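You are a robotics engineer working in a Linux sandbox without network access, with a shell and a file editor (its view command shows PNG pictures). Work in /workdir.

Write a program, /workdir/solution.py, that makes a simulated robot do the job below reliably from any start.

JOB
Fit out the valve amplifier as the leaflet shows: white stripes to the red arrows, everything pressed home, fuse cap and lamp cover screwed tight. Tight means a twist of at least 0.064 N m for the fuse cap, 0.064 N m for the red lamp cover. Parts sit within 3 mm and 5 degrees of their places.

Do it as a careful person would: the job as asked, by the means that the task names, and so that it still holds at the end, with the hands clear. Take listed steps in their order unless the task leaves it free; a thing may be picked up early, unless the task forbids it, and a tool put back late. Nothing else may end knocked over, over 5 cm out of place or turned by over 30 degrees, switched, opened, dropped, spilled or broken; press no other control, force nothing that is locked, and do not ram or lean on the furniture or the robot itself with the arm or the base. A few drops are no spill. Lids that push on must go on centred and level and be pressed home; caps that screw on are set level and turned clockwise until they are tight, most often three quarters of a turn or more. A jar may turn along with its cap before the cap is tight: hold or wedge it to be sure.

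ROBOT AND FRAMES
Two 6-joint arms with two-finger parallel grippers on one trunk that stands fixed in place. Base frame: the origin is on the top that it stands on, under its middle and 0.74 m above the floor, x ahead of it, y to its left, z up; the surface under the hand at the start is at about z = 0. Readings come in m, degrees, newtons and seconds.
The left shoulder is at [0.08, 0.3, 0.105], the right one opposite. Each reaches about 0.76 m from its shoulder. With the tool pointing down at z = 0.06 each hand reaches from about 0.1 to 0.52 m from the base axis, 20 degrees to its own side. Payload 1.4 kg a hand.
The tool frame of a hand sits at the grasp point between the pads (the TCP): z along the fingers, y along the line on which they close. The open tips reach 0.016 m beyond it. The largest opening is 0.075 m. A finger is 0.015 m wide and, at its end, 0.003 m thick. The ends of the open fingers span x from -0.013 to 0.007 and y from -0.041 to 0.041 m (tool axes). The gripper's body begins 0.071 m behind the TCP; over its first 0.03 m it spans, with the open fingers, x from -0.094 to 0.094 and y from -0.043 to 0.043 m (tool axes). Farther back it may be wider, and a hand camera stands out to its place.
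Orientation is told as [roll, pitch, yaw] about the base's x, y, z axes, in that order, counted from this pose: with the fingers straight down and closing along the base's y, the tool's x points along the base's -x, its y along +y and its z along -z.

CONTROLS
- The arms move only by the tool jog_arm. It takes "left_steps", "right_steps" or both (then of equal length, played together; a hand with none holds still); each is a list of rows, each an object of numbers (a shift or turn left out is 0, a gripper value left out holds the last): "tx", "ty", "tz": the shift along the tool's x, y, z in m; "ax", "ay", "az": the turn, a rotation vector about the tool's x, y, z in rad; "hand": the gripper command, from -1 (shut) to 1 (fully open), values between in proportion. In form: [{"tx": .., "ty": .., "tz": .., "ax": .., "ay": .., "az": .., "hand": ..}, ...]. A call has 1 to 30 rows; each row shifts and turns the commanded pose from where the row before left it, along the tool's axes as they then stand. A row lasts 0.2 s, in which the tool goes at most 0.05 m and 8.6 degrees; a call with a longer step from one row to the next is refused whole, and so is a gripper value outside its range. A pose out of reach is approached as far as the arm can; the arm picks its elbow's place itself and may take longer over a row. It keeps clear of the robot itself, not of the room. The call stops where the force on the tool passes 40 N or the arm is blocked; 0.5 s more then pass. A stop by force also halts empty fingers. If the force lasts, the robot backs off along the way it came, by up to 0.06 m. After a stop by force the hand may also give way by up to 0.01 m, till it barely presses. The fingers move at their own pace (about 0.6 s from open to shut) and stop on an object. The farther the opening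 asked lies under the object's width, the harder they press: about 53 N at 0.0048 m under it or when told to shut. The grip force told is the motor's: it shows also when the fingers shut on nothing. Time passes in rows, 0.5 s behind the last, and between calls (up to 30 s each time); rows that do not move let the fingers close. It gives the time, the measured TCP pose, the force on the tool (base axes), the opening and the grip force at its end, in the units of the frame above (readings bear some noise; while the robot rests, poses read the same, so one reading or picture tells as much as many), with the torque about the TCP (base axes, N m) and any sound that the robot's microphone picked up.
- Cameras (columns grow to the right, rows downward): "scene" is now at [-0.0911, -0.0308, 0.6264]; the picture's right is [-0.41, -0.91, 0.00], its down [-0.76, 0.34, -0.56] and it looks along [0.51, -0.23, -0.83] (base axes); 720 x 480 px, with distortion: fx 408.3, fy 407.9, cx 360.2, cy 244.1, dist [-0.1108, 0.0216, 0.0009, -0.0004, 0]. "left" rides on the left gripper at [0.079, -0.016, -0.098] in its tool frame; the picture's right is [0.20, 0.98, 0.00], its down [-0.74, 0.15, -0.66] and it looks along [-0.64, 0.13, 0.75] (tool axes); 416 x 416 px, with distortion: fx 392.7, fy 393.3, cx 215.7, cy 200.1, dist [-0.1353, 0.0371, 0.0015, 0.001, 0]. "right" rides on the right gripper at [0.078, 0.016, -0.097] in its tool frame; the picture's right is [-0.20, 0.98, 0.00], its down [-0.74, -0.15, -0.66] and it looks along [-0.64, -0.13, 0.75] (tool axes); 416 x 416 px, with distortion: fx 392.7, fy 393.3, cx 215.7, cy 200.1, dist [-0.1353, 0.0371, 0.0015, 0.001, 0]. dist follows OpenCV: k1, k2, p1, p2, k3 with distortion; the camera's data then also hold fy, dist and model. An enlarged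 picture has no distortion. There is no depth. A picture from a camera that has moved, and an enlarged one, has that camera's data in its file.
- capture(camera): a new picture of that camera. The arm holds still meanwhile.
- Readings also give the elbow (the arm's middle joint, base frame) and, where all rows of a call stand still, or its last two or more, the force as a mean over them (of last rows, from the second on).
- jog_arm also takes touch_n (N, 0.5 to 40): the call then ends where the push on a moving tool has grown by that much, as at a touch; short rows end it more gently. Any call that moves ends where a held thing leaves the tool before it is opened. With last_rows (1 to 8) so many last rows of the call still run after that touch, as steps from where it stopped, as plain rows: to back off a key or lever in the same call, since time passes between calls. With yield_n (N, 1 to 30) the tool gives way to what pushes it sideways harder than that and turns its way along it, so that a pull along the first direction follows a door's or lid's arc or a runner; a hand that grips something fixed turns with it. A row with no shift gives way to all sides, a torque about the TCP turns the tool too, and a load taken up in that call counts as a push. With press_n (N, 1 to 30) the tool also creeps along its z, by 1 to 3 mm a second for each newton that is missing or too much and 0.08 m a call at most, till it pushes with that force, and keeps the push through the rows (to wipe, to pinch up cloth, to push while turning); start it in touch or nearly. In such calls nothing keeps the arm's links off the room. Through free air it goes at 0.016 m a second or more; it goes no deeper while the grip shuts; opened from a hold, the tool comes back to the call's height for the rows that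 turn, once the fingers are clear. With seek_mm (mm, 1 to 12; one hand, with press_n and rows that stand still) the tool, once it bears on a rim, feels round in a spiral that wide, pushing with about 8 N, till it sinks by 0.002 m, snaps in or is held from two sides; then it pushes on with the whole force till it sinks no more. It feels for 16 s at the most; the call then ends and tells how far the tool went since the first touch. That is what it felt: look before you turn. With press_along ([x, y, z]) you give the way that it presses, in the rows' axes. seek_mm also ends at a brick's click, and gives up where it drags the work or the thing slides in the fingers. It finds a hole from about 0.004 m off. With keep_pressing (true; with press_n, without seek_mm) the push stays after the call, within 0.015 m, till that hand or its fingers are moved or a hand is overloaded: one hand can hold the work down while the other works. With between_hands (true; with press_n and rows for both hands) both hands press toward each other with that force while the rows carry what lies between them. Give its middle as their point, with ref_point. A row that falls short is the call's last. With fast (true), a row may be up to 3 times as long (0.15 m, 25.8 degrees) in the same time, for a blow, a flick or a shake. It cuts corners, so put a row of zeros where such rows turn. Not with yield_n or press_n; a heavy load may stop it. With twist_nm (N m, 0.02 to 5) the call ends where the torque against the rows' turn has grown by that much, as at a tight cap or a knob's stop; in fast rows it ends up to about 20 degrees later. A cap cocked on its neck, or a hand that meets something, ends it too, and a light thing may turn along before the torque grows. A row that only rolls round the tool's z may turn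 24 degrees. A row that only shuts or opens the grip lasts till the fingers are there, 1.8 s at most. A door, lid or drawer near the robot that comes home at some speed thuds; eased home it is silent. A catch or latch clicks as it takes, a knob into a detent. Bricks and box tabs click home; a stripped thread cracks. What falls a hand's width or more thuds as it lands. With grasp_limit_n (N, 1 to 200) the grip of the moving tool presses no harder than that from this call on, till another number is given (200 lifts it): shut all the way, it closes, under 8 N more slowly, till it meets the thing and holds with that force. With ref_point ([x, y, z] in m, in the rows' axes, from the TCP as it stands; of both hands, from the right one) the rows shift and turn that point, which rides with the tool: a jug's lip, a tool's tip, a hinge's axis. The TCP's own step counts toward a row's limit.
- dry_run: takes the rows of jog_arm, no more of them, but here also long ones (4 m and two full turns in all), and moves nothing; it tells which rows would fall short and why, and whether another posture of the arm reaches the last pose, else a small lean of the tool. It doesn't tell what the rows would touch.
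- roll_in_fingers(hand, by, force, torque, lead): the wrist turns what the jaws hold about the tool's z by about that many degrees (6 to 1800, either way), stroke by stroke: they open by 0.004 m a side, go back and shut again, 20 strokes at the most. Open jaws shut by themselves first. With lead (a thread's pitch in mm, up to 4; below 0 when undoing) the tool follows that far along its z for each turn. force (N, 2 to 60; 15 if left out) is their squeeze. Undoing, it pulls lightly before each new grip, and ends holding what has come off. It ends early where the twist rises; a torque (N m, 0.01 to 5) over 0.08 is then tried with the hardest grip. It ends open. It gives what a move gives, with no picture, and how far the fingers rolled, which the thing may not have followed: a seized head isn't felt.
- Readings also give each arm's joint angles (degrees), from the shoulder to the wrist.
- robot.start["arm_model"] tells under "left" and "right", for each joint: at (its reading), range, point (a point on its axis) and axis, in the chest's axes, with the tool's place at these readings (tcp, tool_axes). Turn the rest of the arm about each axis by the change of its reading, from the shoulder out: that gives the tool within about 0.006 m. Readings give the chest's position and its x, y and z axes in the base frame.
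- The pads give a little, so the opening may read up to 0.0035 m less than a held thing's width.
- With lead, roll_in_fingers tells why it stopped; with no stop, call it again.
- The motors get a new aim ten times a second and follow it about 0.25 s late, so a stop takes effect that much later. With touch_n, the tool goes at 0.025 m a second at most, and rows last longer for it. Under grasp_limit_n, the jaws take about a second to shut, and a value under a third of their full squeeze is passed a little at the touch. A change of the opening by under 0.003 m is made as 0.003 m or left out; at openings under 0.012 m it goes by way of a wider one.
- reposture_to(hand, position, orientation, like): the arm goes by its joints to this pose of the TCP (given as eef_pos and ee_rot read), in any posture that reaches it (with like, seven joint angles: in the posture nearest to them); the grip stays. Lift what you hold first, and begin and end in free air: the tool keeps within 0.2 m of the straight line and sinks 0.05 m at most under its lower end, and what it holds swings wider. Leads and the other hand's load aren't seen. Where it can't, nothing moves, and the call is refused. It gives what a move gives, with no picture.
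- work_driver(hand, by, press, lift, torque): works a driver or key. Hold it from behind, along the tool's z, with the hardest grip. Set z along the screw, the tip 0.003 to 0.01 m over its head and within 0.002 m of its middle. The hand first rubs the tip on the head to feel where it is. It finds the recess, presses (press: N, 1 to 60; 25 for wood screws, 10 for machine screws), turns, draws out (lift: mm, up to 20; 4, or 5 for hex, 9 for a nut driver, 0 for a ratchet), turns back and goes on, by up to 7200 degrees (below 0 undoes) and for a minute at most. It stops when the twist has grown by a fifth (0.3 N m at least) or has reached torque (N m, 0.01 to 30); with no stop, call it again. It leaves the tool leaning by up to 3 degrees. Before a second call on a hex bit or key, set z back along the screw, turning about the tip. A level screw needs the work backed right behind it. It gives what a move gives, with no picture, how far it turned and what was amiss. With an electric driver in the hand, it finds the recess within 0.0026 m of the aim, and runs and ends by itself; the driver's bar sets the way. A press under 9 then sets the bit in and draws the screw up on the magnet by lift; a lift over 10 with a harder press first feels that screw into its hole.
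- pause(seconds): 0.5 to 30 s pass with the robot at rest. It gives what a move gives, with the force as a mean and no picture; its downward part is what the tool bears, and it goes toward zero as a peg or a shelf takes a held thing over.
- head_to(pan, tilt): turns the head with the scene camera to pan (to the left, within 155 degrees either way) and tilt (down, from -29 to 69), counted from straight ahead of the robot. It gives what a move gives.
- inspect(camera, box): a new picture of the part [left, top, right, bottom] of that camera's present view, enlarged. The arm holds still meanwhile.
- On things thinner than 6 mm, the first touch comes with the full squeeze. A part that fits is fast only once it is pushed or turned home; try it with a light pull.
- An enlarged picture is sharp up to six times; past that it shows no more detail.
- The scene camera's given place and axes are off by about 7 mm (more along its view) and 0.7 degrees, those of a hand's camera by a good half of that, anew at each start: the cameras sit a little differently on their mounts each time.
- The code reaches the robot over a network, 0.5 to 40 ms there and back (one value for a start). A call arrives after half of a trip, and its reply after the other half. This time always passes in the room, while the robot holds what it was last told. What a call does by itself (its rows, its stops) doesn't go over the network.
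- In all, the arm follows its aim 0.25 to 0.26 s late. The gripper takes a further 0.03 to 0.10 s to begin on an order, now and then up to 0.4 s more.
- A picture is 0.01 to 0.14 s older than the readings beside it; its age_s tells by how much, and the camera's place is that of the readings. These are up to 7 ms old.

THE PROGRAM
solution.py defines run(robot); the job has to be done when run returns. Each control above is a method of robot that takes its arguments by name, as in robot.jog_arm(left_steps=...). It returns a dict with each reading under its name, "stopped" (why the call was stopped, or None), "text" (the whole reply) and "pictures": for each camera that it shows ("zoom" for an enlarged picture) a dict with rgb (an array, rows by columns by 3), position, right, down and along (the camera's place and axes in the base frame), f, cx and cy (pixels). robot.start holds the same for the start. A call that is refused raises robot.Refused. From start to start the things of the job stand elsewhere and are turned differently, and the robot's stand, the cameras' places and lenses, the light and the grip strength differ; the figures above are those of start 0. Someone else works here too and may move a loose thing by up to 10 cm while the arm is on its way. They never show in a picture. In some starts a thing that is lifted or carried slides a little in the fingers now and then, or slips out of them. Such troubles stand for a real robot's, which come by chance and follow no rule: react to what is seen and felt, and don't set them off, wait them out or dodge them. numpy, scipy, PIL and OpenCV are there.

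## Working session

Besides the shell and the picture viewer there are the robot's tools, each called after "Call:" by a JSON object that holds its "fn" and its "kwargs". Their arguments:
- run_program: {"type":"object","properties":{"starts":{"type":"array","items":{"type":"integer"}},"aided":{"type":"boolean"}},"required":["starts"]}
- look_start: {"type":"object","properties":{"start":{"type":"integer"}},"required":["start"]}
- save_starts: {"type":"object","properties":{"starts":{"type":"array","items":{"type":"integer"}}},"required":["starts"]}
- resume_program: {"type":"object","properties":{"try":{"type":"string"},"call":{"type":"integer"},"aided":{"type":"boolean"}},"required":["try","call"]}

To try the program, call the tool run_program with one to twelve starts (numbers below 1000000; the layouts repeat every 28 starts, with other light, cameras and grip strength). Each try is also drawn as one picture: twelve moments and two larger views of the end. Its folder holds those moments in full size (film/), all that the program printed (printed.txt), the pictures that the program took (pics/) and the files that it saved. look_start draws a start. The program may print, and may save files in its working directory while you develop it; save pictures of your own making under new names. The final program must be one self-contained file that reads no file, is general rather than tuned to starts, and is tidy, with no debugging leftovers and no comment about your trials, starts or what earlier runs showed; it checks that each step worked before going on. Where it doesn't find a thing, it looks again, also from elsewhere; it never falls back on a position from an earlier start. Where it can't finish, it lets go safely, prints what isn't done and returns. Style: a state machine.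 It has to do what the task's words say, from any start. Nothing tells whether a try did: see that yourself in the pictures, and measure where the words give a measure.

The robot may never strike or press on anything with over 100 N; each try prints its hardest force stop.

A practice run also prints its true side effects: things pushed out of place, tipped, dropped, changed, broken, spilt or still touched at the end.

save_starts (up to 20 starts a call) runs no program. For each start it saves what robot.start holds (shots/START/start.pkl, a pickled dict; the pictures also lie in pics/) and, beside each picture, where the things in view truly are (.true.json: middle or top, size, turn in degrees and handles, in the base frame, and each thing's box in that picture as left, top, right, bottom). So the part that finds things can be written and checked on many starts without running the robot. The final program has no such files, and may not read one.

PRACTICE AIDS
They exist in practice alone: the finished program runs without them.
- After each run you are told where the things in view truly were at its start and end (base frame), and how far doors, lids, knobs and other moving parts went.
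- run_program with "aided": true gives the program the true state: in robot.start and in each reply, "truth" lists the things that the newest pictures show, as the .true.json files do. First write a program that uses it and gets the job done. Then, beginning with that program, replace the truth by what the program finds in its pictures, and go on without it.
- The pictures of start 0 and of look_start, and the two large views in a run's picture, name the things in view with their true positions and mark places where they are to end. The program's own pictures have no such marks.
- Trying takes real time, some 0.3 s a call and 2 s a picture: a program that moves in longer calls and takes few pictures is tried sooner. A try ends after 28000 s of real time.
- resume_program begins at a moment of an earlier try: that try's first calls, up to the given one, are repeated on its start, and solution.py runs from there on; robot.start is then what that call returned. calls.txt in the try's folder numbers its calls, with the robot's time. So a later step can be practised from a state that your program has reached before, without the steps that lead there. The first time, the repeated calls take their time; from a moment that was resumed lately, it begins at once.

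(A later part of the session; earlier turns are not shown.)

```bash
cd /workdir/runs; awk '/=== valve shield/{f=1} f' 048_start154/log.txt | grep -v "cpu 0.[0-9] *$" | grep -v "resync off" | cut -c1-200 | tail -130
```

```text
1238 search cpu 0.3 ['valve shield'] unseen 262
1244 search cpu 0.3 ['valve shield'] unseen 210
1247 search cpu 0.3 ['valve shield'] unseen 188
1253 search cpu 0.6 ['valve shield'] unseen 95
1253 search cpu 0.0 ['valve shield'] unseen 84
1257 choose cpu 2.0 
1268    rack scene n 8 True el 56 d [2.8 1.3] 0.3 cam moved [0.5 0.1 0.7] [ 0.  -0.1 -0. ]
1268 survey cpu 3.6 ['valve shield'] unseen 720
1274 search cpu 0.4 ['valve shield'] unseen 601
1278 search cpu 0.3 ['valve shield'] unseen 544
1282 search cpu 0.3 ['valve shield'] unseen 495
1284 search cpu 1.0 ['valve shield'] unseen 449
1288 search cpu 0.4 ['valve shield'] unseen 422
1291 search cpu 0.3 ['valve shield'] unseen 408
1297 search cpu 0.3 ['valve shield'] unseen 389
1304 search cpu 0.9 ['valve shield'] unseen 369
1309 search cpu 0.4 ['valve shield'] unseen 339
1316 search cpu 0.7 ['valve shield'] unseen 273
1320 search cpu 0.4 ['valve shield'] unseen 251
1327 search cpu 0.3 ['valve shield'] unseen 225
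1330 search cpu 0.3 ['valve shield'] unseen 216
1335 search cpu 0.4 ['valve shield'] unseen 206
1341 search cpu 0.3 ['valve shield'] unseen 175
1347 search cpu 2.1 ['valve shield'] unseen 138
1347 search cpu 0.2 ['valve shield'] unseen 80
1347 choose cpu 1.7 === valve shield at [ 349.4 -473.6   18. ] stands 0 may_seat 1 cost 10.2 right
1356    check #132 q 0.71 moved [ 3.6 -8.8 -1. ] stripe 0 or 1 
1356 TROUBLE in approach : there is no hold on the valve shield
1356 search cpu 0.0 ['valve shield'] unseen 79
1356 choose cpu 1.6 
1360    check #133 q 0.72 moved [ 0.1 -0.1 -0.5] stripe 0 or 1 
1360 choose cpu 1.6 
1360 choose cpu 1.6 
1360 choose cpu 1.6 
1360 choose cpu 1.6 
1378    rack scene n 8 True el 56 d [2.6 1.1] 0.4 cam moved [0.5 0.1 0.6] [ 0. -0. -0.]
1378 survey cpu 3.8 ['valve shield'] unseen 691
1385 search cpu 0.5 ['valve shield'] unseen 594
1388 search cpu 0.3 ['valve shield'] unseen 524
1392 search cpu 0.4 ['valve shield'] unseen 481
1394 search cpu 0.3 ['valve shield'] unseen 459
1400 search cpu 0.4 ['valve shield'] unseen 415
1407 search cpu 2.2 ['valve shield'] unseen 373
1414 search cpu 0.4 ['valve shield'] unseen 355
1416 search cpu 0.6 ['valve shield'] unseen 333
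1421 search cpu 0.5 ['valve shield'] unseen 323
1428 search cpu 0.3 ['valve shield'] unseen 303
1434 search cpu 1.7 ['valve shield'] unseen 218
1440    tipped loose cream knob q 0.69 tilt 28 [-150.5  -47.2   18.3]
1440 search cpu 1.2 ['valve shield'] unseen 154
1444 search cpu 0.4 ['valve shield'] unseen 151
1448 search cpu 0.9 ['valve shield'] unseen 116
1451 search cpu 0.3 ['valve shield'] unseen 106
1451 search cpu 0.0 ['valve shield'] unseen 94
1451 choose cpu 1.9 === valve shield at [ 353.6 -483.9   16.5] stands 0 may_seat 1 cost 11.0 right
1461    check #134 q 0.73 moved [ 0.4 -1.5  0.5] stripe 0 or 1 
1461    level -0.4 -> [ 0.  -0.   0.2]
1465    check #135 q 0.65 moved [ 0.   0.  -0.7] stripe 0 or 1 
1465    level -0.8 -> [ 0.  -0.   0.3]
1468    check #136 q 0.58 moved [ 0.9  1.4 -0.4] stripe 0 or 1 
1468    level -1.0 -> [ 0.  -0.   0.4]
1468 approach cpu 3.0 
1470    way miss [-0.9 -3.8  6.6] F [-13.1   5.7   2.4]
1471    way miss [ 3.4  2.7 15.3] F [-9.4  3.3  2.3]
1471 TROUBLE in grasp : the hand is held up on its way
1473 search cpu 0.0 ['valve shield'] unseen 94
1473 choose cpu 1.8 
1480    check #137 q 0.26 moved [0. 0. 0.] stripe 0 or 1 
1480    GIVE UP valve shield [ 354.9 -483.9   16.9]
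1480 TROUBLE in make_room : no valve shield shows where it was expected
1485 search cpu 0.6 ['valve shield'] unseen 94
1485 search cpu 0.0 ['valve shield'] unseen 94
1498    rack scene n 8 True el 56 d [2.8 1.2] 0.2 cam moved [0.5 0.1 0.6] [ 0. -0. -0.]
1498 survey cpu 3.8 ['valve shield'] unseen 710
1505 search cpu 0.5 ['valve shield'] unseen 592
1509 search cpu 0.3 ['valve shield'] unseen 535
1512 search cpu 0.3 ['valve shield'] unseen 467
1515 search cpu 0.3 ['valve shield'] unseen 444
1518 search cpu 2.1 ['valve shield'] unseen 407
1527 search cpu 0.3 ['valve shield'] unseen 387
1533 search cpu 0.9 ['valve shield'] unseen 366
1539 search cpu 0.5 ['valve shield'] unseen 354
1542 search cpu 0.5 ['valve shield'] unseen 327
1549 search cpu 0.4 ['valve shield'] unseen 227
1553 search cpu 0.5 ['valve shield'] unseen 204
1556 search cpu 0.4 ['valve shield'] unseen 172
1559 search cpu 1.3 ['valve shield'] unseen 164
1559 search cpu 0.3 ['valve shield'] unseen 83
1559 choose cpu 2.0 
1574    rack scene n 8 True el 56 d [2.5 1.3] 0.2 cam moved [0.4 0.1 0.6] [ 0. -0. -0.]
1574 survey cpu 4.2 ['valve shield'] unseen 696
1581 search cpu 0.5 ['valve shield'] unseen 598
1584 search cpu 0.4 ['valve shield'] unseen 528
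1588 search cpu 0.4 ['valve shield'] unseen 496
1591 search cpu 1.0 ['valve shield'] unseen 449
1594 search cpu 0.3 ['valve shield'] unseen 427
1600 search cpu 0.3 ['valve shield'] unseen 398
1607 search cpu 0.4 ['valve shield'] unseen 376
1611 search cpu 0.5 ['valve shield'] unseen 348
1615 search cpu 0.3 ['valve shield'] unseen 328
1617 search cpu 0.5 ['valve shield'] unseen 319
1624 search cpu 0.7 ['valve shield'] unseen 252
1628 search cpu 0.5 ['valve shield'] unseen 230
1634 search cpu 1.6 ['valve shield'] unseen 176
1638 search cpu 0.3 ['valve shield'] unseen 171
1641 search cpu 0.7 ['valve shield'] unseen 128
1644 search cpu 0.3 ['valve shield'] unseen 95
1644 search cpu 0.1 ['valve shield'] unseen 70
1656    rack scene n 8 True el 56 d [2.5 1.2] 0.2 cam moved [0.4 0.1 0.6] [ 0. -0. -0.]
1656 survey cpu 3.7 ['valve shield'] unseen 699
1663 search cpu 0.5 ['valve shield'] unseen 600
1666 search cpu 0.3 ['valve shield'] unseen 532
1670 search cpu 1.0 ['valve shield'] unseen 487
1673 search cpu 0.2 ['valve shield'] unseen 465
1676 search cpu 0.4 ['valve shield'] unseen 430
1682 search cpu 0.2 ['valve shield'] unseen 410
1689 search cpu 0.3 ['valve shield'] unseen 390
1696 search cpu 0.5 ['valve shield'] unseen 350
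1700 search cpu 0.5 ['valve shield'] unseen 343
1702 search cpu 0.4 ['valve shield'] unseen 335
1709 search cpu 0.8 ['valve shield'] unseen 269
1713 search cpu 0.5 ['valve shield'] unseen 247
1719 search cpu 1.7 ['valve shield'] unseen 191
1723 search cpu 0.3 ['valve shield'] unseen 183
1730 search cpu 0.3 ['valve shield'] unseen 179
1736 search cpu 2.2 ['valve shield'] unseen 143
1741 search cpu 0.5 ['valve shield'] unseen 131
1746 search cpu 0.5 ['valve shield'] unseen 77
1746 search cpu 0.0 ['valve shield'] unseen 77
1748 END real 2258 cpu 246 rss 365
```

```bash
cd /workdir; cat src/70_plan.py
```

```text
# ----------------------------------------------------------------------------
# Planning how a part gets to its seat, by way of rests where it is gripped anew
# ----------------------------------------------------------------------------

PARK = np.array([0, -45, 100, 20, 90, 0]) * DEG
SPINS = 24
SPIN_STEP = 2 * np.pi / SPINS
LEANS = np.array([0] + [sign * lean for lean in (8, 16, 24, 32, 40, 45, 50, 55, 60, 68, 79, 90, 105, 120) for sign in (1, -1)]) * DEG
FINGER_ROOM, PAD_GIVE, LEAST_GAP, LEAST_MARGIN, HOVER = 0.005, 0.001, 0.003, 3 * DEG, 0.035
AWKWARD, HOPELESS, ARC_STEP = 8.0, 20.0, 8 * DEG
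SHOVING_OPENING, RUN_UP = 0.006, 0.012
DECK_RESTS = [(-0.066, -0.045), (0.03, 0.155), (0.0, -0.168)]
RACK_RESTS = [(-0.062, 0.0), (0.062, 0.0)]
TRAY_RESTS = [(x, y) for x in (-0.045, 0.02, 0.085) for y in (-0.04, 0.04)]


@functools.cache
def grasps_of(kind):
    """The ways to hold a part: for each the side, the opening and the tool's pose in the part's frame.

    The fingers close across the axis. With no lean they point down along it; the hand's camera is on the x side.
    """
    heights, solids, grasps = np.linspace(0, kind.length, 100), Part(kind, pose()).solids(), []
    for height, lean in itertools.product(np.array(kind.holds) * MM, LEANS):
        bite = np.clip(kind.radius_at(height) - 0.006, 0.002, 0.006)
        tool = pose(axis_turn(1, lean) @ np.diag([1, -1, -1]), (0, 0, height)) @ pose(place=(0, 0, bite - TIP_Z))
        x, _, z = apply(inverse(tool), heights[:, None] * UP).T
        radius = kind.radius_at(heights[(z < TIP_Z) & (z > -0.04) & (x < FINGER_EDGE_X) & (x > finger_back(z))]).max()
        for side in SIDES:
            palm = hand_spheres(side, 0)
            palm = palm[palm[:, 2] < -0.06]
            if radius < kind.radius_at(height) + 0.0012 and gaps(solids, apply(tool, palm[:, :3]), palm[:, 3], floor=False) > 0.006:
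                grasps.append((side, 2 * (kind.radius + FINGER_ROOM), tool))
    return grasps


def margins(calibration, side, joints):
    return joint_margin(joints - calibration.joint_errors(side, np.zeros(6)))


def empty_hand(side, opening, solids):
    """A router for the open hand while the other arm is parked."""
    return Router(side, solids + idle_arm(other_side(side), PARK), hand_spheres(side, opening))


def room_for(calibration, router, tools):
    """The gap round the arm at tool poses; -1 where it does not reach."""
    joints = joints_for(router.side, tools)
    good = margins(calibration, router.side, joints) > LEAST_MARGIN / 2
    room = np.full(good.shape, -1.0)
    room[good] = router.gaps(joints[good])
    return room


def shut_gaps(solids, tools, widths):
    """How far the fingers stay from other things once they are shut to these widths."""
    shut, wide = hand_spheres("left", 0.0), hand_spheres("left", 1.0)
    fingers = (shut + (wide - shut) * np.asarray(widths)[..., None, None])[..., wide[:, 1] != shut[:, 1], :]
    return gaps(solids, apply(tools, fingers[..., :3]), fingers[..., 3], floor=False)


def way_off(calibration, router, tool, length):
    """The shift, between the fingers, by which the tool best gets clear from a pose, and the least gap on that way."""
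    back, inward = -tool[:3, 2], unit((arm_root(router.side) - tool[:3, 3]) * (1, 1, 0))
    ways = np.array([back, back + 0.5 * UP, back + 2 * UP, UP, UP + 0.5 * inward, back + UP + inward, back + 0.5 * inward, back + 2 * inward,
                     UP - 0.4 * inward, UP - inward])
    ways = length * unit(ways - np.outer(ways @ tool[:3, 1], tool[:3, 1]))
    shares = np.array([0.15, 0.4, 0.7, 1.0])
    room = room_for(calibration, router, shifted(tool, ways[:, None] * shares[:, None]))
    best = np.argmax(np.minimum(room, 0.002 + 0.01 * shares).sum(1) + 3 * np.minimum(room.min(1), 0.003) - 0.0002 * np.arange(len(ways)))
    return ways[best], room[best].min()


def way_from(calibration, bench, part, side, opening, tool):
    """The same for the open hand, so far that it is well clear of the part."""
    router, hand = empty_hand(side, opening, bench.obstacles([part]) + part.solids()), hand_spheres(side, opening)
    way = None
    for length in (HOVER, 0.05, 0.065, 0.08):
        longer, room = way_off(calibration, router, tool, length)
        if way is not None and room < 0:
            break
        way = longer
        if gaps(part.solids(), apply(shifted(tool, way), hand[:, :3]), hand[:, 3], floor=False) > 0.009:
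            break
    return way, room


@dataclass(eq=False)
class Rest:
    """A pose in which a part may be, but for its spin, and how far it has to be lifted from there."""

    frame: np.ndarray
    lift: float = 0.02
    cost: float = 0.0


class Hole(Rest):
    """A rest in the rack, which a valve finds as it does a seat."""

    rim = RACK_TOP - 0.002
    ledges, play, slide, slant = (rim,), 0.0008, 0.0065, 20 * DEG


@dataclass
class Pick:
    """How a part is taken: the open hand comes to the tool pose from that pose shifted by the way."""

    cost: float
    side: str
    opening: float
    tool: np.ndarray
    way: np.ndarray


def rest_of(part):
    """The rest in which a part is, and its spin there."""
    if part.stands:
        return Rest(part.frame, max(part.depth + 0.007, 0.02)), 0
    frame = along_axis(part.frame[:3, 2], part.frame[:3, 3])
    return Rest(frame), round(heading((inverse(frame) @ part.frame)[:3, 0]) / SPIN_STEP)


def free_rests(bench, part, solids):
    """Places where a part can be put down: lying on the mat, standing on something flat, or in the rack."""
    kind, spots = part.kind, level_grid((0.1, 0.56), (-0.8, 0.7), 0.0, 0.025).reshape(-1, 3)
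    spots = spots[on_mat(bench.site, spots, 0.08)]
    room = np.min([gaps(solids, spots[:, None] + height * UP, 0.0, floor=False) for height in (0.003, 0.03)], 0)
    reach = np.min([abs(np.linalg.norm(spots - arm_root(side) * (1, 1, 0), axis=1) - 0.3) for side in SIDES], 0)
    merit, rests = np.where((room > min(kind.length / 2 + 0.012, FAR - 0.001)) & (reach < 0.2), room - 0.1 * reach, -np.inf), []
    for _ in range(14):
        spot = spots[np.argmax(merit)]
        if np.isinf(merit.max()):
            break
        merit[np.linalg.norm(spots - spot, axis=1) < 0.08] = -np.inf
        feet, axes = bench.laid(kind, np.tile(spot, (12, 1)), heading(circle(12)))
        rests += [Rest(along_axis(axis, foot), cost=0.2) for foot, axis in zip(feet, axes)]
        if kind.radius > 0.004 and not kind.stripe:
            rests.append(Rest(pose(place=spot), cost=0.1))
    raised = [Hole(bench.rack @ flat_pose(*hole, 0, RACK_FOOT), 0.032, 0.3) for hole in RACK_HOLES if kind.stripe]
    for frame, top, places in ((bench.chassis, DECK_Z, DECK_RESTS), (bench.rack, RACK_TOP, RACK_RESTS), (bench.tray, TRAY_TOP, TRAY_RESTS)):
        raised += [Rest(frame @ flat_pose(*place, 0, top), cost=0.3) for place in places if 0.006 < kind.radius < 0.012]
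    above = [rest.frame[:3, 3] + (rest.lift - 0.02 + kind.radius + 0.012) * UP for rest in raised]
    return rests + list(itertools.compress(raised, gaps(solids, np.reshape(above, (-1, 1, 3)), kind.radius, floor=False) > 0.006))


def crowding(gap):
    return 0.8 * np.clip(1.3 - gap / 0.01, 0, 1) ** 2 + 0.15 * np.clip(1 - gap / 0.03, 0, 1)


class Reaches:
    """All the ways in which an arm can hold a part at some rests; the fields are arrays of equal length.

    The caution is the share of the least gap and margin that is kept to; it is less once the part is in the hand.
    """

    def __init__(self, calibration, solids, part, rests, grasps, slant=0.15, caution=1.0):
        frames, lifts = np.reshape([rest.frame for rest in rests], (-1, 4, 4)), np.array([rest.lift for rest in rests])
        holds = spun(np.arange(SPINS) * SPIN_STEP)[:, None] @ np.array([tool for _, _, tool in grasps])
        upward = np.einsum("ri,sgij->rsgj", frames[:, 2, :3], holds[..., :3, 1:3])
        level = (upward[..., 1] < -0.45) & (abs(upward[..., 0]) < slant)
        cameras = np.array([tool @ calibration.mount(side) for side, _, tool in grasps])[:, :3, 3]
        facing, rows = abs(unit(cameras - UP * part.kind.length / 2)[:, 2]), []
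        hidden = 0.3 * (facing > END_ON) + 0.5 * (facing > np.cos(13 * DEG)) * bool(part.kind.stripe)
        for side, opening in sorted({grasp[:2] for grasp in grasps}):
            rest, spin, grasp = np.nonzero(level & [grasp[:2] == (side, opening) for grasp in grasps])
            tools = frames[rest] @ holds[spin, grasp]
            joints, above = (joints_for(side, shifted(tools, share * lifts[rest, None] * UP)) for share in (0, 1))
            margin = np.minimum(margins(calibration, side, joints), margins(calibration, side, above))
            good, router = np.flatnonzero(margin > caution * LEAST_MARGIN), empty_hand(side, opening, solids)
            for batch in np.array_split(good, 1 + len(good) // 400):
                gap = router.gaps(joints[batch])
                cost = crowding(gap) + 0.2 * np.clip(1 - margin[batch] / (15 * DEG), 0, 1) + 0.25 * (1 + tools[batch, 2, 2])
                cost += abs(tools[batch, 2, 1]) + hidden[grasp[batch]] + part.dislike(side, joints[batch])
                rows.append(np.column_stack([rest[batch], spin[batch], grasp[batch], cost, joints[batch]])[gap > caution * LEAST_GAP])
        table = np.concatenate(rows)
        self.rest, self.spin, self.grasp = table[:, :3].T.astype(int)
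        self.cost, self.joints = table[:, 3], table[:, 4:]

    def least(self, rows, count, values):
        """For each row and spin, the least of these ways' costs added to a table's values at the opposite spin."""
        best = np.full((count, SPINS), np.inf)
        np.minimum.at(best, rows, self.cost[:, None] + np.take_along_axis(values, (self.spin[:, None] - np.arange(SPINS)) % SPINS, 1))
        return best


def detour(posture, joints):
    """The cost of getting from where the arm is; it makes a new plan keep to the last one."""
    return 0.3 * np.tanh(sweep(posture, joints) / 8)


class TightSpot:
    """The search for some hold on a part that is too far away or too close to other things for the plain ones.

    A hold is given by the tool's three angles, the height on the part, how far the fingertips pass
    its axis, where across the pads that lies, how much the way in is steeper than the tool, and how
    much nearer one finger comes to the part than the other.
    """

    def __init__(self, calibration, solids, part, side, posture, haste):
        self.calibration, self.part, self.side, self.posture, self.haste = calibration, part, side, posture, haste
        kind, self.router = part.kind, empty_hand(side, 0.0, solids)
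        self.low = np.array([-75 * DEG, -60 * DEG, -np.pi, 0.018 if kind.stripe else 0.003, 0.0015, -0.01, 0.0, -kind.radius / 4])
        self.high = np.array([75 * DEG, 60 * DEG, np.pi, kind.length - 0.004, 0.008, 0.004, 1.5, kind.radius / 4])
        heights = np.union1d(kind.heights, np.linspace(0, kind.length, 9))[:, None, None]
        self.skin = apply(part.frame, (heights * UP + kind.radius_at(heights) * circle(12)).reshape(-1, 3))
        self.shut = hand_spheres(side, 0.0)
        self.parting = hand_spheres(side, 1.0) - self.shut

    def holds(self, values):
        """Tool poses, openings and ways in."""
        pitch, slant, roll, height, bite, across, steeper, aside = np.clip(values, self.low, self.high).T
        turn = axis_turn(2, heading(self.part.middle - arm_root(self.side))) @ axis_turn(1, pitch) @ axis_turn(0, slant)
        pad = np.column_stack([np.maximum(across, finger_back(TIP_Z - bite) + 0.003), 0 * bite, TIP_Z - bite])
        tools = pose(turn @ axis_turn(2, roll) @ TOOL_DOWN, self.part.point(height)) @ pose(place=-pad)
        x, y, z = np.moveaxis(apply(inverse(tools), self.skin), -1, 0)
        between = (z < TIP_Z + 0.006) & (x < FINGER_EDGE_X + 0.006) & (x > finger_back(z) - 0.006)
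        half = np.maximum(np.where(between, abs(y), 0).max(1), self.part.kind.radius_at(height))
        return shifted(tools, aside[:, None] * tools[:, :3, 1]), 2 * (half + 0.0035), HOVER * unit(steeper[:, None] * UP - tools[:, :3, 2])

    def rate(self, values):
        """How good holds are, and their least gaps."""
        tools, openings, ways = self.holds(values)
        skew = np.arcsin(np.minimum(abs(tools[:, :3, 1] @ self.part.frame[:3, 2]), 1))
        path = joints_for(self.side, shifted(tools, np.array([0, 0.5, 1])[:, None, None] * ways))
        good = (margins(self.calibration, self.side, path).min(0) > LEAST_MARGIN) & (openings < FULL_OPENING)
        good &= (skew < 25 * DEG) | (self.part.kind.length < 0.03)
        palm, room = self.shut[self.shut[:, 2] < -0.06], np.full(len(values), -1.0)
        if good.any():
            self.router.on_tool = self.shut + self.parting * openings[good, None, None]
            room[good] = np.min([self.router.gaps(joints[good]) for joints in path] + [
                gaps(self.part.solids(), apply(tools[good], palm[:, :3]), palm[:, 3], floor=False),
                shut_gaps(self.router.solids, tools[good], 2 * self.part.kind.radius_at(values[good, 3]) - PAD_GIVE)], 0)
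        merit = np.minimum(room, 0.007) + 0.8 * np.clip(values[:, 4], 0, 0.005) - 0.007 * np.minimum(skew, 100 * DEG - skew)
        bother = 0.01 * self.haste * detour(self.posture, path[2]) + 0.003 * self.part.dislike(self.side, path[0])
        bother -= 0.3 * np.minimum(own_arm_gaps(self.side, path[0]), 0)
        lean = np.arccos(np.clip(-tools[:, :3, 2] @ self.part.frame[:3, 2], -1, 1))
        if self.part.kind.length < 0.05:
            bother += 0.004 * np.clip(lean - 50 * DEG, 0, 50 * DEG) + 0.1 * abs(values[:, 3] - self.part.kind.holds[-1] * MM)
        else:
            bother += 0.3 * np.maximum(0.012 - self.part.kind.from_ends(values[:, 3]), 0)
        return merit - np.nan_to_num(bother) - 0.002 * abs(tools[:, 2, 1]) - 0.6 * abs(values[:, 7]), room

    def picks(self):
        """Some good holds that differ from one another; after setbacks, a light brush against other things is put up with."""
        values = np.random.default_rng(self.part.setbacks).uniform(self.low, self.high, (6000, len(self.low)))
        least = 0.0005 - 0.001 * min(self.part.setbacks, 3)
        merits, found = self.rate(values)[0], []
        spread = (self.high - self.low) * (0.06, 0.06, 0.025, 0.15, 0.2, 0.2, 0.2, 0.2)
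        while len(found) < 6 and merits.max() > -0.5:
            seed = values[np.argmax(merits)]
            merits[np.linalg.norm(values[:, :3] - seed[:3], axis=1) < 0.5] = -1
            found.append(seed + climb(lambda offsets, _: self.rate(seed + offsets)[0], spread, 8, 64))
        holds = zip(*self.rate(np.array(found)), *self.holds(np.array(found))) if found else ()
        return [Pick(HOPELESS / 2 - 100 * merit, self.side, opening, tool, way) for merit, room, tool, opening, way in holds if room > least]


class Plan:
    """What it costs to bring a part to one of some seats, from each rest and each grasp, at each spin of its stripe.

    Rests keep clear of the later solids, which are those of the parts still to be seated.
    """

    def __init__(self, calibration, bench, part, seats, later):
        self.calibration, self.bench, self.part, self.seats, self.later = calibration, bench, part, seats, later
        kind, solids = part.kind, bench.obstacles([part]) + later
        self.grasps = grasps_of(kind)
        self.rests = free_rests(bench, part, solids)
        between = Reaches(calibration, solids, part, self.rests, self.grasps)
        self.to_seat = np.full((len(self.grasps), SPINS), np.inf)
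        ways = self.seat_ways(self.grasps)
        np.minimum.at(self.to_seat, (ways.grasp, ways.spin), ways.cost)
        if not kind.stripe:
            self.to_seat[:] = self.to_seat.min(1, keepdims=True)
        self.by_rest = np.full(self.to_seat.shape, np.inf)
        for _ in range(4):
            onward = between.least(between.rest, len(self.rests), np.minimum(self.to_seat, self.by_rest)[between.grasp])
            self.from_rest = np.minimum(onward, HOPELESS) + np.array([1 + rest.cost for rest in self.rests])[:, None]
            self.by_rest = between.least(between.grasp, len(self.grasps), self.from_rest[between.rest])

    def seat_ways(self, grasps, caution=1.0):
        kind = self.part.kind
        rests = [Rest(seat.frame(self.bench.chassis), seat.lift) for seat in self.seats]
        ways = Reaches(self.calibration, self.bench.obstacles([self.part]), self.part, rests, grasps, caution=caution)
        lean = np.array([np.arctan2(-tool[0, 2], -tool[2, 2]) for _, _, tool in grasps])[ways.grasp]
        ways.cost += (10 if kind in SCREWED else 4) * ((lean - 12 * DEG) / (45 * DEG)) ** 2
        foot = apply(inverse(np.array([tool @ self.calibration.mount(side) for side, _, tool in grasps])), [(0, 0, -self.seats[0].view)])[:, 0]
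        ways.cost += 6 * np.maximum(-foot[:, 1] / foot[:, 2] - 0.36, 0)[ways.grasp]
        if kind.stripe:
            turn = abs(wrap(ways.spin * SPIN_STEP))
            ways.cost += np.where((turn < 50 * DEG) & (lean > -20 * DEG), 0.3 * turn, np.inf)
        return ways

    def pick(self, may_seat, rig, haste=1):
        """How the part is best taken from where it is, or None; the more haste, the nearer to where the arms stand."""
        rest, spin = rest_of(self.part)
        solids, postures = self.bench.obstacles([self.part]), {side: rig.joints(side) for side in SIDES}
        ways = Reaches(self.calibration, solids, self.part, [rest], self.grasps, 0.3)
        facing = abs(wrap(np.arange(SPINS) * SPIN_STEP)) < 1.5 * SPIN_STEP
        direct = may_seat & (facing | self.part.stripe_seen | (not self.part.kind.stripe))
        onward = np.minimum(np.where(direct, self.to_seat, np.inf), self.by_rest)
        now = np.array([postures[side] for side, _, _ in self.grasps])[ways.grasp]
        costs = ways.cost + onward[ways.grasp, (ways.spin - spin) % SPINS] + haste * detour(now, ways.joints)
        for index in np.argsort(costs)[:min(25, np.sum(costs < HOPELESS))]:
            side, opening, _ = self.grasps[ways.grasp[index]]
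            tool = tool_pose(side, ways.joints[index])
            way, room = way_from(self.calibration, self.bench, self.part, side, opening, tool)
            width = 2 * self.part.kind.radius_at(pinched(self.part.kind, inverse(tool) @ self.part.frame)[1]) - PAD_GIVE
            if min(room, shut_gaps(solids, tool, width)) > 0.002 and rig.would_reach(side, tool):
                return Pick(costs[index], side, opening, tool, way)
        picks = [pick for side in SIDES for pick in TightSpot(self.calibration, solids, self.part, side, postures[side], haste).picks()]
        return next((pick for pick in sorted(picks, key=lambda pick: pick.cost) if rig.would_reach(pick.side, pick.tool)), None)

    def puts(self, side, opening, grip, may_seat, may_rack):
        """The seats and rests for a part that is held so, best first, each with the part's pose there."""
        spin = heading(inverse(grip)[:3, 1]) + np.pi / 2
        whole, choices = round(spin / SPIN_STEP), []
        if may_seat:
            turn = whole * SPIN_STEP if self.part.kind.stripe else spin
            ways = self.seat_ways([(side, opening, spun(-turn) @ inverse(grip))], 0.5)
            costs = np.where((ways.spin == whole % SPINS) | (not self.part.kind.stripe), ways.cost, np.inf)
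            choices += [(cost, self.seats[rest], self.seats[rest].frame(self.bench.chassis) @ spun(at * SPIN_STEP - turn))
                        for cost, rest, at in zip(costs, ways.rest, ways.spin)]
        solids = self.bench.obstacles([self.part])
        router = empty_hand(side, opening, solids)
        for rests, later in ((self.rests, self.later), (self.rests, []), (self.tipped_rests(), [])):
            ways = Reaches(self.calibration, solids + later, self.part, rests, [(side, opening, spun(-spin) @ inverse(grip))], 0.75)
            costs = ways.cost + (self.from_rest[ways.rest, (ways.spin - whole) % SPINS] if rests is self.rests else 0)
            choices += [(cost, rests[rest], rests[rest].frame @ spun(at * SPIN_STEP - spin))
                        for cost, rest, at in zip(costs, ways.rest, ways.spin) if may_rack or not isinstance(rests[rest], Hole)]
            for cost, place, frame in sorted((choice for choice in choices if np.isfinite(choice[0])), key=lambda choice: choice[0])[:40]:
                column = shifted(frame @ inverse(grip), np.linspace(0, place.lift, 5)[:, None] * UP)
                if room_for(self.calibration, router, column).min() > 0.001:
                    yield place, frame
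            choices = []

    def tipped_rests(self):
        """Poses on the mat from which the part falls over into a rest, for a hold that allows nothing better."""
        rests = []
        for rest, tip in itertools.product(self.rests, (-50 * DEG, -25 * DEG, 25 * DEG, 50 * DEG)):
            if abs(rest.frame[2, 2]) < STANDING and (abs(tip) < 30 * DEG or self.part.kind.length < 0.05):
                frame = rest.frame @ pose(axis_turn(1, tip))
                middle = apply(rest.frame, UP * self.part.kind.length / 2) - apply(frame, UP * self.part.kind.length / 2)
                rests.append(Rest(shifted(frame, np.append(middle[:2], 0.0015 - Part(self.part.kind, frame).corners()[:, 2].min()))))
        return rests


def strokes_for(calibration, bench, part):
    """The straight, free pushes that bring a part to where there is a plain hold on it, best first."""
    solids, spheres, (rest, _) = bench.obstacles([part]), part.spheres(), rest_of(part)
    veers = np.add.outer((0, 180), (-6, -3, 0, 3, 6)).ravel() * DEG
    ways = circle(8) if part.stands else axis_turn(2, veers) @ unit(part.frame[:3, 2] * (1, 1, 0))
    lengths = np.arange(0, 0.19, 0.012)
    strokes = ways[:, None] * lengths[:, None]
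    room = gaps(solids, apply(part.frame, spheres[:, :3]) + strokes[..., None, :], spheres[:, 3], floor=False)
    ends = part.middle + strokes
    is_free = (room > min(room[0, 0], 0) - 0.002) & on_mat(bench.site, ends, 0.05) & (bench.level_at(ends) > bench.level_at(part.middle) - 0.01)
    free, costs = np.argwhere(np.minimum.accumulate(is_free | (lengths == 0), 1)), np.full(is_free.shape, np.inf)
    holds = Reaches(calibration, solids, part, [Rest(shifted(rest.frame, strokes[way, length])) for way, length in free], grasps_of(part.kind), 0.3)
    np.minimum.at(costs, tuple(free[holds.rest].T), holds.cost)
    costs = np.maximum(costs[:, 1:], costs[:, :-1]) + 4 * lengths[1:]
    return strokes[:, 1:].reshape(-1, 3)[np.argsort(costs, None)[:np.isfinite(costs).sum()]]


def shoving_hold(calibration, bench, part):
    """How the shut fingers best come down behind a part to push it, and the stroke that it is to make; or None for both."""
    pitch, slant, roll = np.random.default_rng(part.setbacks).uniform(-1, 1, (3, 3000)) * np.array([[55], [40], [180]]) * DEG
    picks = []
    for rank, stroke in enumerate(strokes_for(calibration, bench, part)[:6]):
        way = unit(stroke)
        behind = part.middle + way * (((part.corners() - part.middle) @ way).min() - RUN_UP) + part.kind.radius / 2 * UP
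        for side in SIDES:
            turn = axis_turn(2, heading(behind - arm_root(side))) @ axis_turn(1, pitch) @ axis_turn(0, slant) @ axis_turn(2, roll)
            tools = pose(turn @ TOOL_DOWN, behind) @ pose(place=(0.004 - TIP_Z) * UP)
            ways, room = 0.05 * unit(UP - tools[:, :3, 2]), np.full(len(tools), 0.01)
            for up, along in ((0, 0), (0, 1), (0.5, 0), (1, 0), (0, 0.25), (0, 0.5), (0, 0.75), (0.5, 1), (1, 1)):
                router, left = empty_hand(side, SHOVING_OPENING, bench.obstacles([part] if along else [])), room > 0.002
                poses = shifted(tools, up * ways + along * (stroke + RUN_UP * way))
                room[left] = np.minimum(room[left], room_for(calibration, router, poses[left]))
            costs = 1 + tools[:, 2, 2] - 200 * room + 0.05 * rank + part.dislike(side, np.nan_to_num(joints_for(side, tools)))
            picks += [(Pick(costs[index], side, SHOVING_OPENING, tools[index], ways[index]), stroke) for index in np.flatnonzero(room > 0.002)]
    return min(picks, key=lambda entry: entry[0].cost, default=(None, None))


def pressing_hold(calibration, bench, part):
    """How the fingertips best come down on the top of a part in its seat; or None."""
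    kind = part.kind
    opening = 2 * (kind.radius_at(kind.length - 0.003) - 0.0045)
    tools = pose(axis_turn(1, LEANS[:11]) @ np.diag([1, -1, -1]), kind.length * UP) @ pose(place=-TIP_Z * UP)
    grasps = [(side, opening, tool) for side in SIDES for tool in tools]
    ways = Reaches(calibration, bench.obstacles([part]), part, [Rest(part.frame, 0.01)], grasps)
    costs = ways.cost + 6 * (np.tile(LEANS[:11], 2)[ways.grasp] - 8 * DEG) ** 2
    for index in np.argsort(costs)[:25]:
        side = grasps[ways.grasp[index]][0]
        tool = tool_pose(side, ways.joints[index])
        way, room = way_from(calibration, bench, part, side, opening, shifted(tool, 0.004 * UP))
        if room > 0.002:
            return Pick(costs[index], side, opening, tool, way)
    return None


def turning_hold(calibration, bench, part):
    """The hold on a cap in which it can be turned farthest, and the tool's poses clockwise from there; or None for both."""
    spins, holds = -np.arange(0, 2 * np.pi - 0.01, ARC_STEP), []
    for side, opening, grasp in grasps_of(part.kind):
        tools = pose(place=part.frame[:3, 3]) @ spun(spins) @ grasp
        room = room_for(calibration, empty_hand(side, opening, bench.obstacles([part])), tools)
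        joints = joints_for(side, tools)
        free = (room > 0.004) & (sweep(joints, np.roll(joints, 1, 0)) < 3) & (grasp[2, 2] < -0.6)
        free &= apply(grasp, TIP_Z * UP)[2] < part.kind.holds[0] * MM
        for first in np.flatnonzero(free):
            arc = (first + np.arange(min(np.argmin(np.roll(free, -first)), 20))) % len(spins)
            if len(arc) > 3:
                cost = 20 / len(arc) + crowding(room[arc].min()) + 3 * (1 + grasp[2, 2]) + part.dislike(side, joints[first])
                holds.append((cost, side, opening, tools[arc]))
    for cost, side, opening, tools in sorted(holds, key=lambda hold: hold[0])[:25]:
        way, room = way_from(calibration, bench, part, side, opening, tools[0])
        if room > 0.002:
            return Pick(cost, side, opening, tools[0], way), tools
    return None, None
```

```bash
cd /workdir/runs; grep -n "valve shield" 048_start154/log.txt | grep -v "search cpu\|survey cpu" | cut -c1-170 | head -30; n=$(grep -n "=== valve shield at \[ *2[0-9][0-9]" 048_start154/log.txt | head -1 | cut -d: -f1); tail -n +$n 048_start154/log.txt | grep -v "cpu 0.[0-9] *$" | grep -v "resync off\|search cpu" | cut -c1-220 | head -40
```

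```text
470: 959 choose cpu 3.2 === valve shield at [-193.1 -302.5   17.6] stands 0 may_seat 1 cost 3.3 right
481: 986 choose cpu 3.2 === valve shield at [-188.9 -323.6   35. ] stands 1 may_seat 1 cost 0.6 right
501:1045    CONFIRM #109 valve shield q 0.65 d [-0.   0.7  1.4] tilt 0.4  
504:1047    CONFIRM #110 valve shield q 0.61 d [0.4 0.7 1.4] tilt 0.8  
511:1058    CONFIRM #111 valve shield q 0.63 d [-1.4  0.3  0.9] tilt 0.2  
513:1058 choose cpu 2.1 === valve shield at [-215.7 -423.1   18.4] stands 0 may_seat 1 cost 3.6 right
524:1081 choose cpu 2.1 === valve shield at [-238.9 -348.6   17.5] stands 0 may_seat 1 cost 2.1 right
537:1113 choose cpu 2.4 === valve shield at [-164.4  151.5   35. ] stands 1 may_seat 1 cost 0.6 right
554:1154    CONFIRM #124 valve shield q 0.63 d [ 0.2 -0.2  1.9] tilt 0.5  
557:1158    CONFIRM #125 valve shield q 0.53 d [-0.3 -0.2  1.8] tilt 0.3  
564:1168    CONFIRM #126 valve shield q 0.54 d [-0.2  0.1  0.8] tilt 0.3  
566:1168 choose cpu 1.2 === valve shield at [ 254.5 -415.8   17.6] stands 0 may_seat 1 cost 5.0 right
569:1179 TROUBLE in approach : the valve shield does not show from above the hold
574:1183 choose cpu 1.1 === valve shield at [ 254.2 -416.    18. ] stands 0 may_seat 1 cost 7.5 right
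576:1188    GIVE UP valve shield [ 254.2 -416.    18. ]
577:1188 TROUBLE in approach : no valve shield shows where it was expected
586:1195 choose cpu 1.7 === valve shield at [ 349.7 -472.5   17.8] stands 0 may_seat 1 cost 9.8 right
595:1212 TROUBLE in grasp : the fingers did not close on the valve shield
634:1347 choose cpu 1.7 === valve shield at [ 349.4 -473.6   18. ] stands 0 may_seat 1 cost 10.2 right
636:1356 TROUBLE in approach : there is no hold on the valve shield
672:1451 choose cpu 1.9 === valve shield at [ 353.6 -483.9   16.5] stands 0 may_seat 1 cost 11.0 right
690:1480    GIVE UP valve shield [ 354.9 -483.9   16.9]
691:1480 TROUBLE in make_room : no valve shield shows where it was expected
1168 choose cpu 1.2 === valve shield at [ 254.5 -415.8   17.6] stands 0 may_seat 1 cost 5.0 right
1174    check #127 q 0.80 moved [-0.3 -0.1  0.5] stripe 0 or 1 
1179    check #128 q 0.03 moved [0. 0. 0.] stripe 0 or 1 
1179 TROUBLE in approach : the valve shield does not show from above the hold
1183 choose cpu 1.1 === valve shield at [ 254.2 -416.    18. ] stands 0 may_seat 1 cost 7.5 right
1188    check #129 q 0.05 moved [0. 0. 0.] stripe 0 or 1 
1188    GIVE UP valve shield [ 254.2 -416.    18. ]
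1188 TROUBLE in approach : no valve shield shows where it was expected
1188 choose cpu 1.9 
1195    check #130 q 0.76 moved [-1.2  3.   2.4] stripe 0 or 1 
1195 choose cpu 1.8 
1195 choose cpu 1.7 === valve shield at [ 349.7 -472.5   17.8] stands 0 may_seat 1 cost 9.8 right
1203    check #131 q 0.69 moved [-0.4 -1.   0.6] stripe 0 or 1 
1203    level 0.8 -> [ 0.  -0.  -0.3]
1206    way miss [ 0.8 -0.3  5.3] F [ 9.4 -6.1  1.2]
1208    way miss [ 1.4 -0.9  5.2] F [-3.7  1.8  0.6]
1210    settled in 5.0 s [ 0.2 -1.9  2.2]
1212    take w 29.7 miss [ 1.9 -3.8  4.2] F [ 0.2 -0.5  0.8] toolz [ 70.6 -34.2 -62. ] lean 125
1212 TROUBLE in grasp : the fingers did not close on the valve shield
1235    tipped loose cream knob q 0.67 tilt 4 [ 209.7 -267.    -0.9]
1257 choose cpu 2.0 
1268    rack scene n 8 True el 56 d [2.8 1.3] 0.3 cam moved [0.5 0.1 0.7] [ 0.  -0.1 -0. ]
1268 survey cpu 3.6 ['valve shield'] unseen 720
1347 choose cpu 1.7 === valve shield at [ 349.4 -473.6   18. ] stands 0 may_seat 1 cost 10.2 right
1356    check #132 q 0.71 moved [ 3.6 -8.8 -1. ] stripe 0 or 1 
1356 TROUBLE in approach : there is no hold on the valve shield
1356 choose cpu 1.6 
1360    check #133 q 0.72 moved [ 0.1 -0.1 -0.5] stripe 0 or 1 
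1360 choose cpu 1.6 
1360 choose cpu 1.6 
1360 choose cpu 1.6 
1360 choose cpu 1.6 
1378    rack scene n 8 True el 56 d [2.6 1.1] 0.4 cam moved [0.5 0.1 0.6] [ 0. -0. -0.]
1378 survey cpu 3.8 ['valve shield'] unseen 691
1440    tipped loose cream knob q 0.69 tilt 28 [-150.5  -47.2   18.3]
1451 choose cpu 1.9 === valve shield at [ 353.6 -483.9   16.5] stands 0 may_seat 1 cost 11.0 right
1461    check #134 q 0.73 moved [ 0.4 -1.5  0.5] stripe 0 or 1 
1461    level -0.4 -> [ 0.  -0.   0.2]
1465    check #135 q 0.65 moved [ 0.   0.  -0.7] stripe 0 or 1 
1465    level -0.8 -> [ 0.  -0.   0.3]
```

```bash
cd /workdir/runs; for d in 048_start*; do echo "$d snaps $(grep -o 'heard:.*' $d/log.txt | grep -o snap | wc -l) pops $(grep -o 'heard:.*' $d/log.txt | grep -o pop | wc -l) thuds $(grep -o 'heard:.*' $d/log.txt | grep -o thud | wc -l) $(grep CONFIRM $d/log.txt | grep -E 'fuse q|bulb' | sed 's/.*#[0-9]* //; s/ tilt.*//' | tr '\n' ';') $(tail -1 $d/log.txt)"; done; n=$(grep -n "=== fuse cap" 048_start146/log.txt | head -1 | cut -d: -f1); tail -n +$n 048_start146/log.txt | grep -v "cpu 0.[0-9] *$" | grep -v "resync off\|search cpu\|level\|way miss" | cut -c1-170 | head -75
```

```text
048_start141 snaps 15 pops 0 thuds 0 white fuse q 0.62 d [-0.6  0.2 -0.5];pilot bulb q 0.78 d [0.8 1.1 1.8]; 2160 END real 2787 cpu 279 rss 321
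048_start142 snaps 15 pops 0 thuds 0 white fuse q 0.71 d [-0.7 -0.2 -0.6];pilot bulb q 0.78 d [-0.4 -0.1  0.6]; 1806 END real 2465 cpu 225 rss 322
048_start146 snaps 15 pops 0 thuds 1 white fuse q 0.70 d [0.1 0.4 0. ];pilot bulb q 0.75 d [-0.3 -0.   0.6]; 2216 END real 2881 cpu 378 rss 334
048_start147 snaps 15 pops 0 thuds 0 white fuse q 0.69 d [-0.6  0.1 -0.6];pilot bulb q 0.78 d [-0.8  0.5  0. ]; 1580 END real 2262 cpu 232 rss 353
048_start148 snaps 15 pops 0 thuds 0 white fuse q 0.72 d [-0.6 -0.3 -0.5];pilot bulb q 0.87 d [ 0.6 -0.1  0.6]; 1807 END real 2457 cpu 199 rss 320
048_start150 snaps 15 pops 0 thuds 0 white fuse q 0.70 d [-0.1  0.  -0.6];pilot bulb q 0.75 d [0.1 0.6 0.3]; 2027 END real 2654 cpu 231 rss 372
048_start152 snaps 15 pops 0 thuds 0 white fuse q 0.70 d [-0.3 -0.1 -0.6];pilot bulb q 0.83 d [-0.4 -0.3  0.1]; 1786 END real 2453 cpu 227 rss 322
048_start154 snaps 10 pops 0 thuds 0  1748 END real 2258 cpu 246 rss 365
048_start156 snaps 15 pops 0 thuds 0 white fuse q 0.65 d [-0.3  0.3 -0.6];pilot bulb q 0.78 d [0.1 0.8 0.2]; 1802 END real 2554 cpu 231 rss 338
048_start157 snaps 15 pops 0 thuds 0 white fuse q 0.63 d [-0.2  0.4 -0.6];pilot bulb q 0.68 d [ 0.2  0.7 -0.2]; 1980 END real 2699 cpu 260 rss 331
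048_start158 snaps 15 pops 0 thuds 0 white fuse q 0.71 d [-0.4  0.1  0.2];pilot bulb q 0.62 d [ 0.3  0.8 -0.8]; 2040 END real 2798 cpu 288 rss 327
048_start159 snaps 15 pops 0 thuds 0 white fuse q 0.78 d [-0.5 -0.2 -0.4];pilot bulb q 0.82 d [-0.9  0.1  0.3]; 1822 END real 2517 cpu 195 rss 327
1354 choose cpu 1.2 === fuse cap at [ 141.8 -251.6   15.6] stands 1 may_seat 1 cost 1.0 right
1360    check #158 q 0.71 moved [ 1.1  1.6 -0.3] stripe 0 or 1 
1364    check #159 q 0.66 moved [-0.4 -1.1 -0.4] stripe 0 or 1 
1370    settled in 3.5 s [ 1.6 -0.3  1.1]
1371    take w 18.5 miss [ 1.9  0.2 -0.3] F [ 2.1 -1.4  1.7] toolz [ 13.2   0.8 -99.1] lean 8
1372    inhand #160 q 0.80 reg 0 stripe 1 d [-0.1  0.7 -0.4] [-0.2 -0.1  0. ] foot [ 139.8 -250.8   44. ] 
1376 carry cpu 0.3 -> SEAT [-63.7 -86.   78. ] toolz [  2.3 -12.9 -99.1]
1376    inhand #161 q 0.69 reg 0 stripe 1 d [-0.6 -0.2 -0.2] [-0.3 -0.   0. ] foot [-64.2 -87.8 105.2] 
1376    holder [-63.9 -86.3  55.5] d [-0.2 -0.3  0. ]
1379    hover miss [-0.1 -0.1  0.1]
1386    hover miss [-1.2  1.   0. ]
1387    stir 3.1 from [-63.2 -86.1  79.7] F [ 1.2 -0.1  4.3]
1395    push 8.0 foot [-63.7 -87.4  76.6] F [-0.3  0.9  7.8]
1395    lower -> True foot [-63.7 -87.4  76.6] aim [-63.9 -86.3  78. ]
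1398    tipped fit q 0.40 tilt 0 (plain 0.38)
1398    CONFIRM #162 fuse cap q 0.38 d [ 0.6 -0.6 -0.7] tilt 0.2  
1400    tipped fit q 0.39 tilt 0 (plain 0.38)
1400    CONFIRM #163 fuse cap q 0.38 d [ 0.4 -0.2 -0.7] tilt 0.2  
1400 TROUBLE in look_again : the fuse cap does not show in its seat
1400    GIVE UP fuse cap [-63.9 -86.3  87. ]
1403    tipped loose fuse cap q 0.67 tilt 31 [ -79.7 -148.6   56.1]
1403 choose cpu 4.0 === fuse cap at [ -79.7 -153.2   63.9] stands 1 may_seat 0 cost 9.5 right
1415    check #164 q 0.31 moved [0. 0. 0.] stripe 0 or 1 
1415    REFOUND #165 q 0.57 moved [-7.4 -7.6  1.6] tilt 90
1426    check #166 q 0.25 moved [0. 0. 0.] stripe 0 or 1 
1426 TROUBLE in approach : the fuse cap does not show from above the hold
1431 choose cpu 1.1 === fuse cap at [ -87.1 -160.7   65.4] stands 0 may_seat 1 cost 8.0 right
1436    check #167 q 0.44 moved [ 0.  -0.8  0.2] stripe 0 or 1 
1436    tipped loose fuse cap q 0.72 tilt 41 [-57.4 -92.5  79.6]
1444    check #168 q 0.29 moved [0. 0. 0.] stripe 0 or 1 
1444 TROUBLE in approach : the fuse cap does not show from above the hold
1457    check #169 q 0.34 moved [0. 0. 0.] stripe 0 or 1 
1457    GIVE UP fuse cap [ -87.2 -161.3   65.7]
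1457    GIVE UP fuse cap [-51.2 -19.5  65.6]
1480    tipped loose fuse cap q 0.68 tilt 33 [-63.4 -86.3  60.1]
1480    tipped loose fuse cap q 0.72 tilt 29 [-63.1 -87.5  60.2]
1488    GIVE UP fuse cap [-80.8  78.9  65.7]
1488    tipped loose fuse cap q 0.67 tilt 44 [-63.5 -77.6  71.4]
1488    tipped loose fuse cap q 0.77 tilt 44 [ -53.1 -154.    61.1]
1488    tipped loose fuse cap q 0.69 tilt 45 [ -76.7 -153.7   61.1]
1488 choose cpu 1.2 === fuse cap at [ -53.2 -160.2   67.6] stands 1 may_seat 0 cost 2.9 right
1503    check #170 q 0.27 moved [0. 0. 0.] stripe 0 or 1 
1503    tipped loose fuse cap q 0.66 tilt 58 [ -74.8 -159.4   63.5]
1503    REFOUND #171 q 0.66 moved [-21.6  -6.8   0.6] tilt 58
1509    check #172 q 0.32 moved [0. 0. 0.] stripe 0 or 0 
1509 TROUBLE in approach : the fuse cap does not show from above the hold
1513 choose cpu 1.1 === red lamp cover at [-235.3 -320.1    9.8] stands 0 may_seat 1 cost 2.9 right
1519    tipped loose cream knob q 0.66 tilt 18 [-269.5 -206.7   14.7]
1519    check #173 q 0.91 moved [-0.1  0.8 -1.8] stripe 0 or 1 
1525    check #174 q 0.91 moved [0.2 1.3 0. ] stripe 0 or 1 
1525 approach cpu 1.4 
1528    take w 15.8 miss [1.3 0.9 0.8] F [0.3 0.5 0.9] toolz [ 63.1   0.8 -77.6] lean 55
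1529    inhand #175 q 0.94 reg 0 stripe 1 d [-0.1 -0.1  0. ] [-0.1 -0.3  0. ] foot [-241.5 -317.    34.8] 
1538 carry cpu 2.4 -> stand [-50.9 283.2  22. ] toolz [ 60.3  55.6 -57.2]
1538    inhand #176 q 0.90 reg 0 stripe 1 d [ 0.1 -0.  -0. ] [-0.1  0.1 -0. ] foot [-49.7 282.6  47.7] 
1539    inhand #177 q 0.89 reg 0 stripe 1 d [-0.1 -0.1 -0.4] [-0.2 -0.   0. ] foot [-51.7 282.8  41.4] 
1544 choose cpu 1.2 === red lamp cover at [-50.9 283.2  34.5] stands 1 may_seat 1 cost 0.5 right
1547    check #178 q 0.84 moved [ 1.2  2.1 -1. ] stripe 0 or 1 
1551    take w 16.5 miss [ 0.1 -0.7 -1.1] F [-0.3  0.1  0. ] toolz [ 14.2  23.4 -96.2] lean 16
1552    inhand #179 q 0.85 reg 0 stripe 1 d [-0.1 -0.2  0.2] [-0.3  0.  -0. ] foot [-55.5 276.6  52. ] 
1558 carry cpu 0.7 -> SEAT [ -63.7 -148.    66. ] toolz [ -6.2 -26.8 -96.1]
1558    inhand #180 q 0.83 reg 0 stripe 1 d [ 0.  -0.4  0.3] [-0.3 -0.   0. ] foot [ -63.8 -149.3  105.6] 
1558    holder [ -64.  -148.5   55.5] d [-0.3 -0.5  0. ]
1564    hover miss [-0.4  0.5 -0.8]
1569    hover miss [-0.1 -0.3 -0.2]
1572    stir 3.1 from [ -64.8 -148.5   67.8] F [ 1.2 -1.3  6.4]
1579    push 8.0 foot [ -64.9 -149.5   64.8] F [-0.4 -0.8  6.7]
1579    lower -> True foot [ -64.9 -149.5   64.8] aim [ -64.  -148.5   66. ]
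1582    CONFIRM #181 red lamp cover q 0.70 d [-0.2 -0.2 -0.4] tilt 1.0  
1588    CONFIRM #182 red lamp cover q 0.77 d [-0.2  1.1 -0.3] tilt 0.5  
1593    twist 0.10 w 18.2 z 83.4 F [ 3.1 -4.8  3.8]
1597    twist 0.08 w 17.0 z 84.3 F [ 2.2 -4.9  3.4]
1602    twist 0.02 w 17.3 z 83.1 F [0.2 0.  1.9]
1606    twist 0.10 w 17.0 z 84.9 F [ 1.9 -4.8  4.4]
1611    twist 0.06 w 17.3 z 84.3 F [ 1.9 -3.3  4. ]
```

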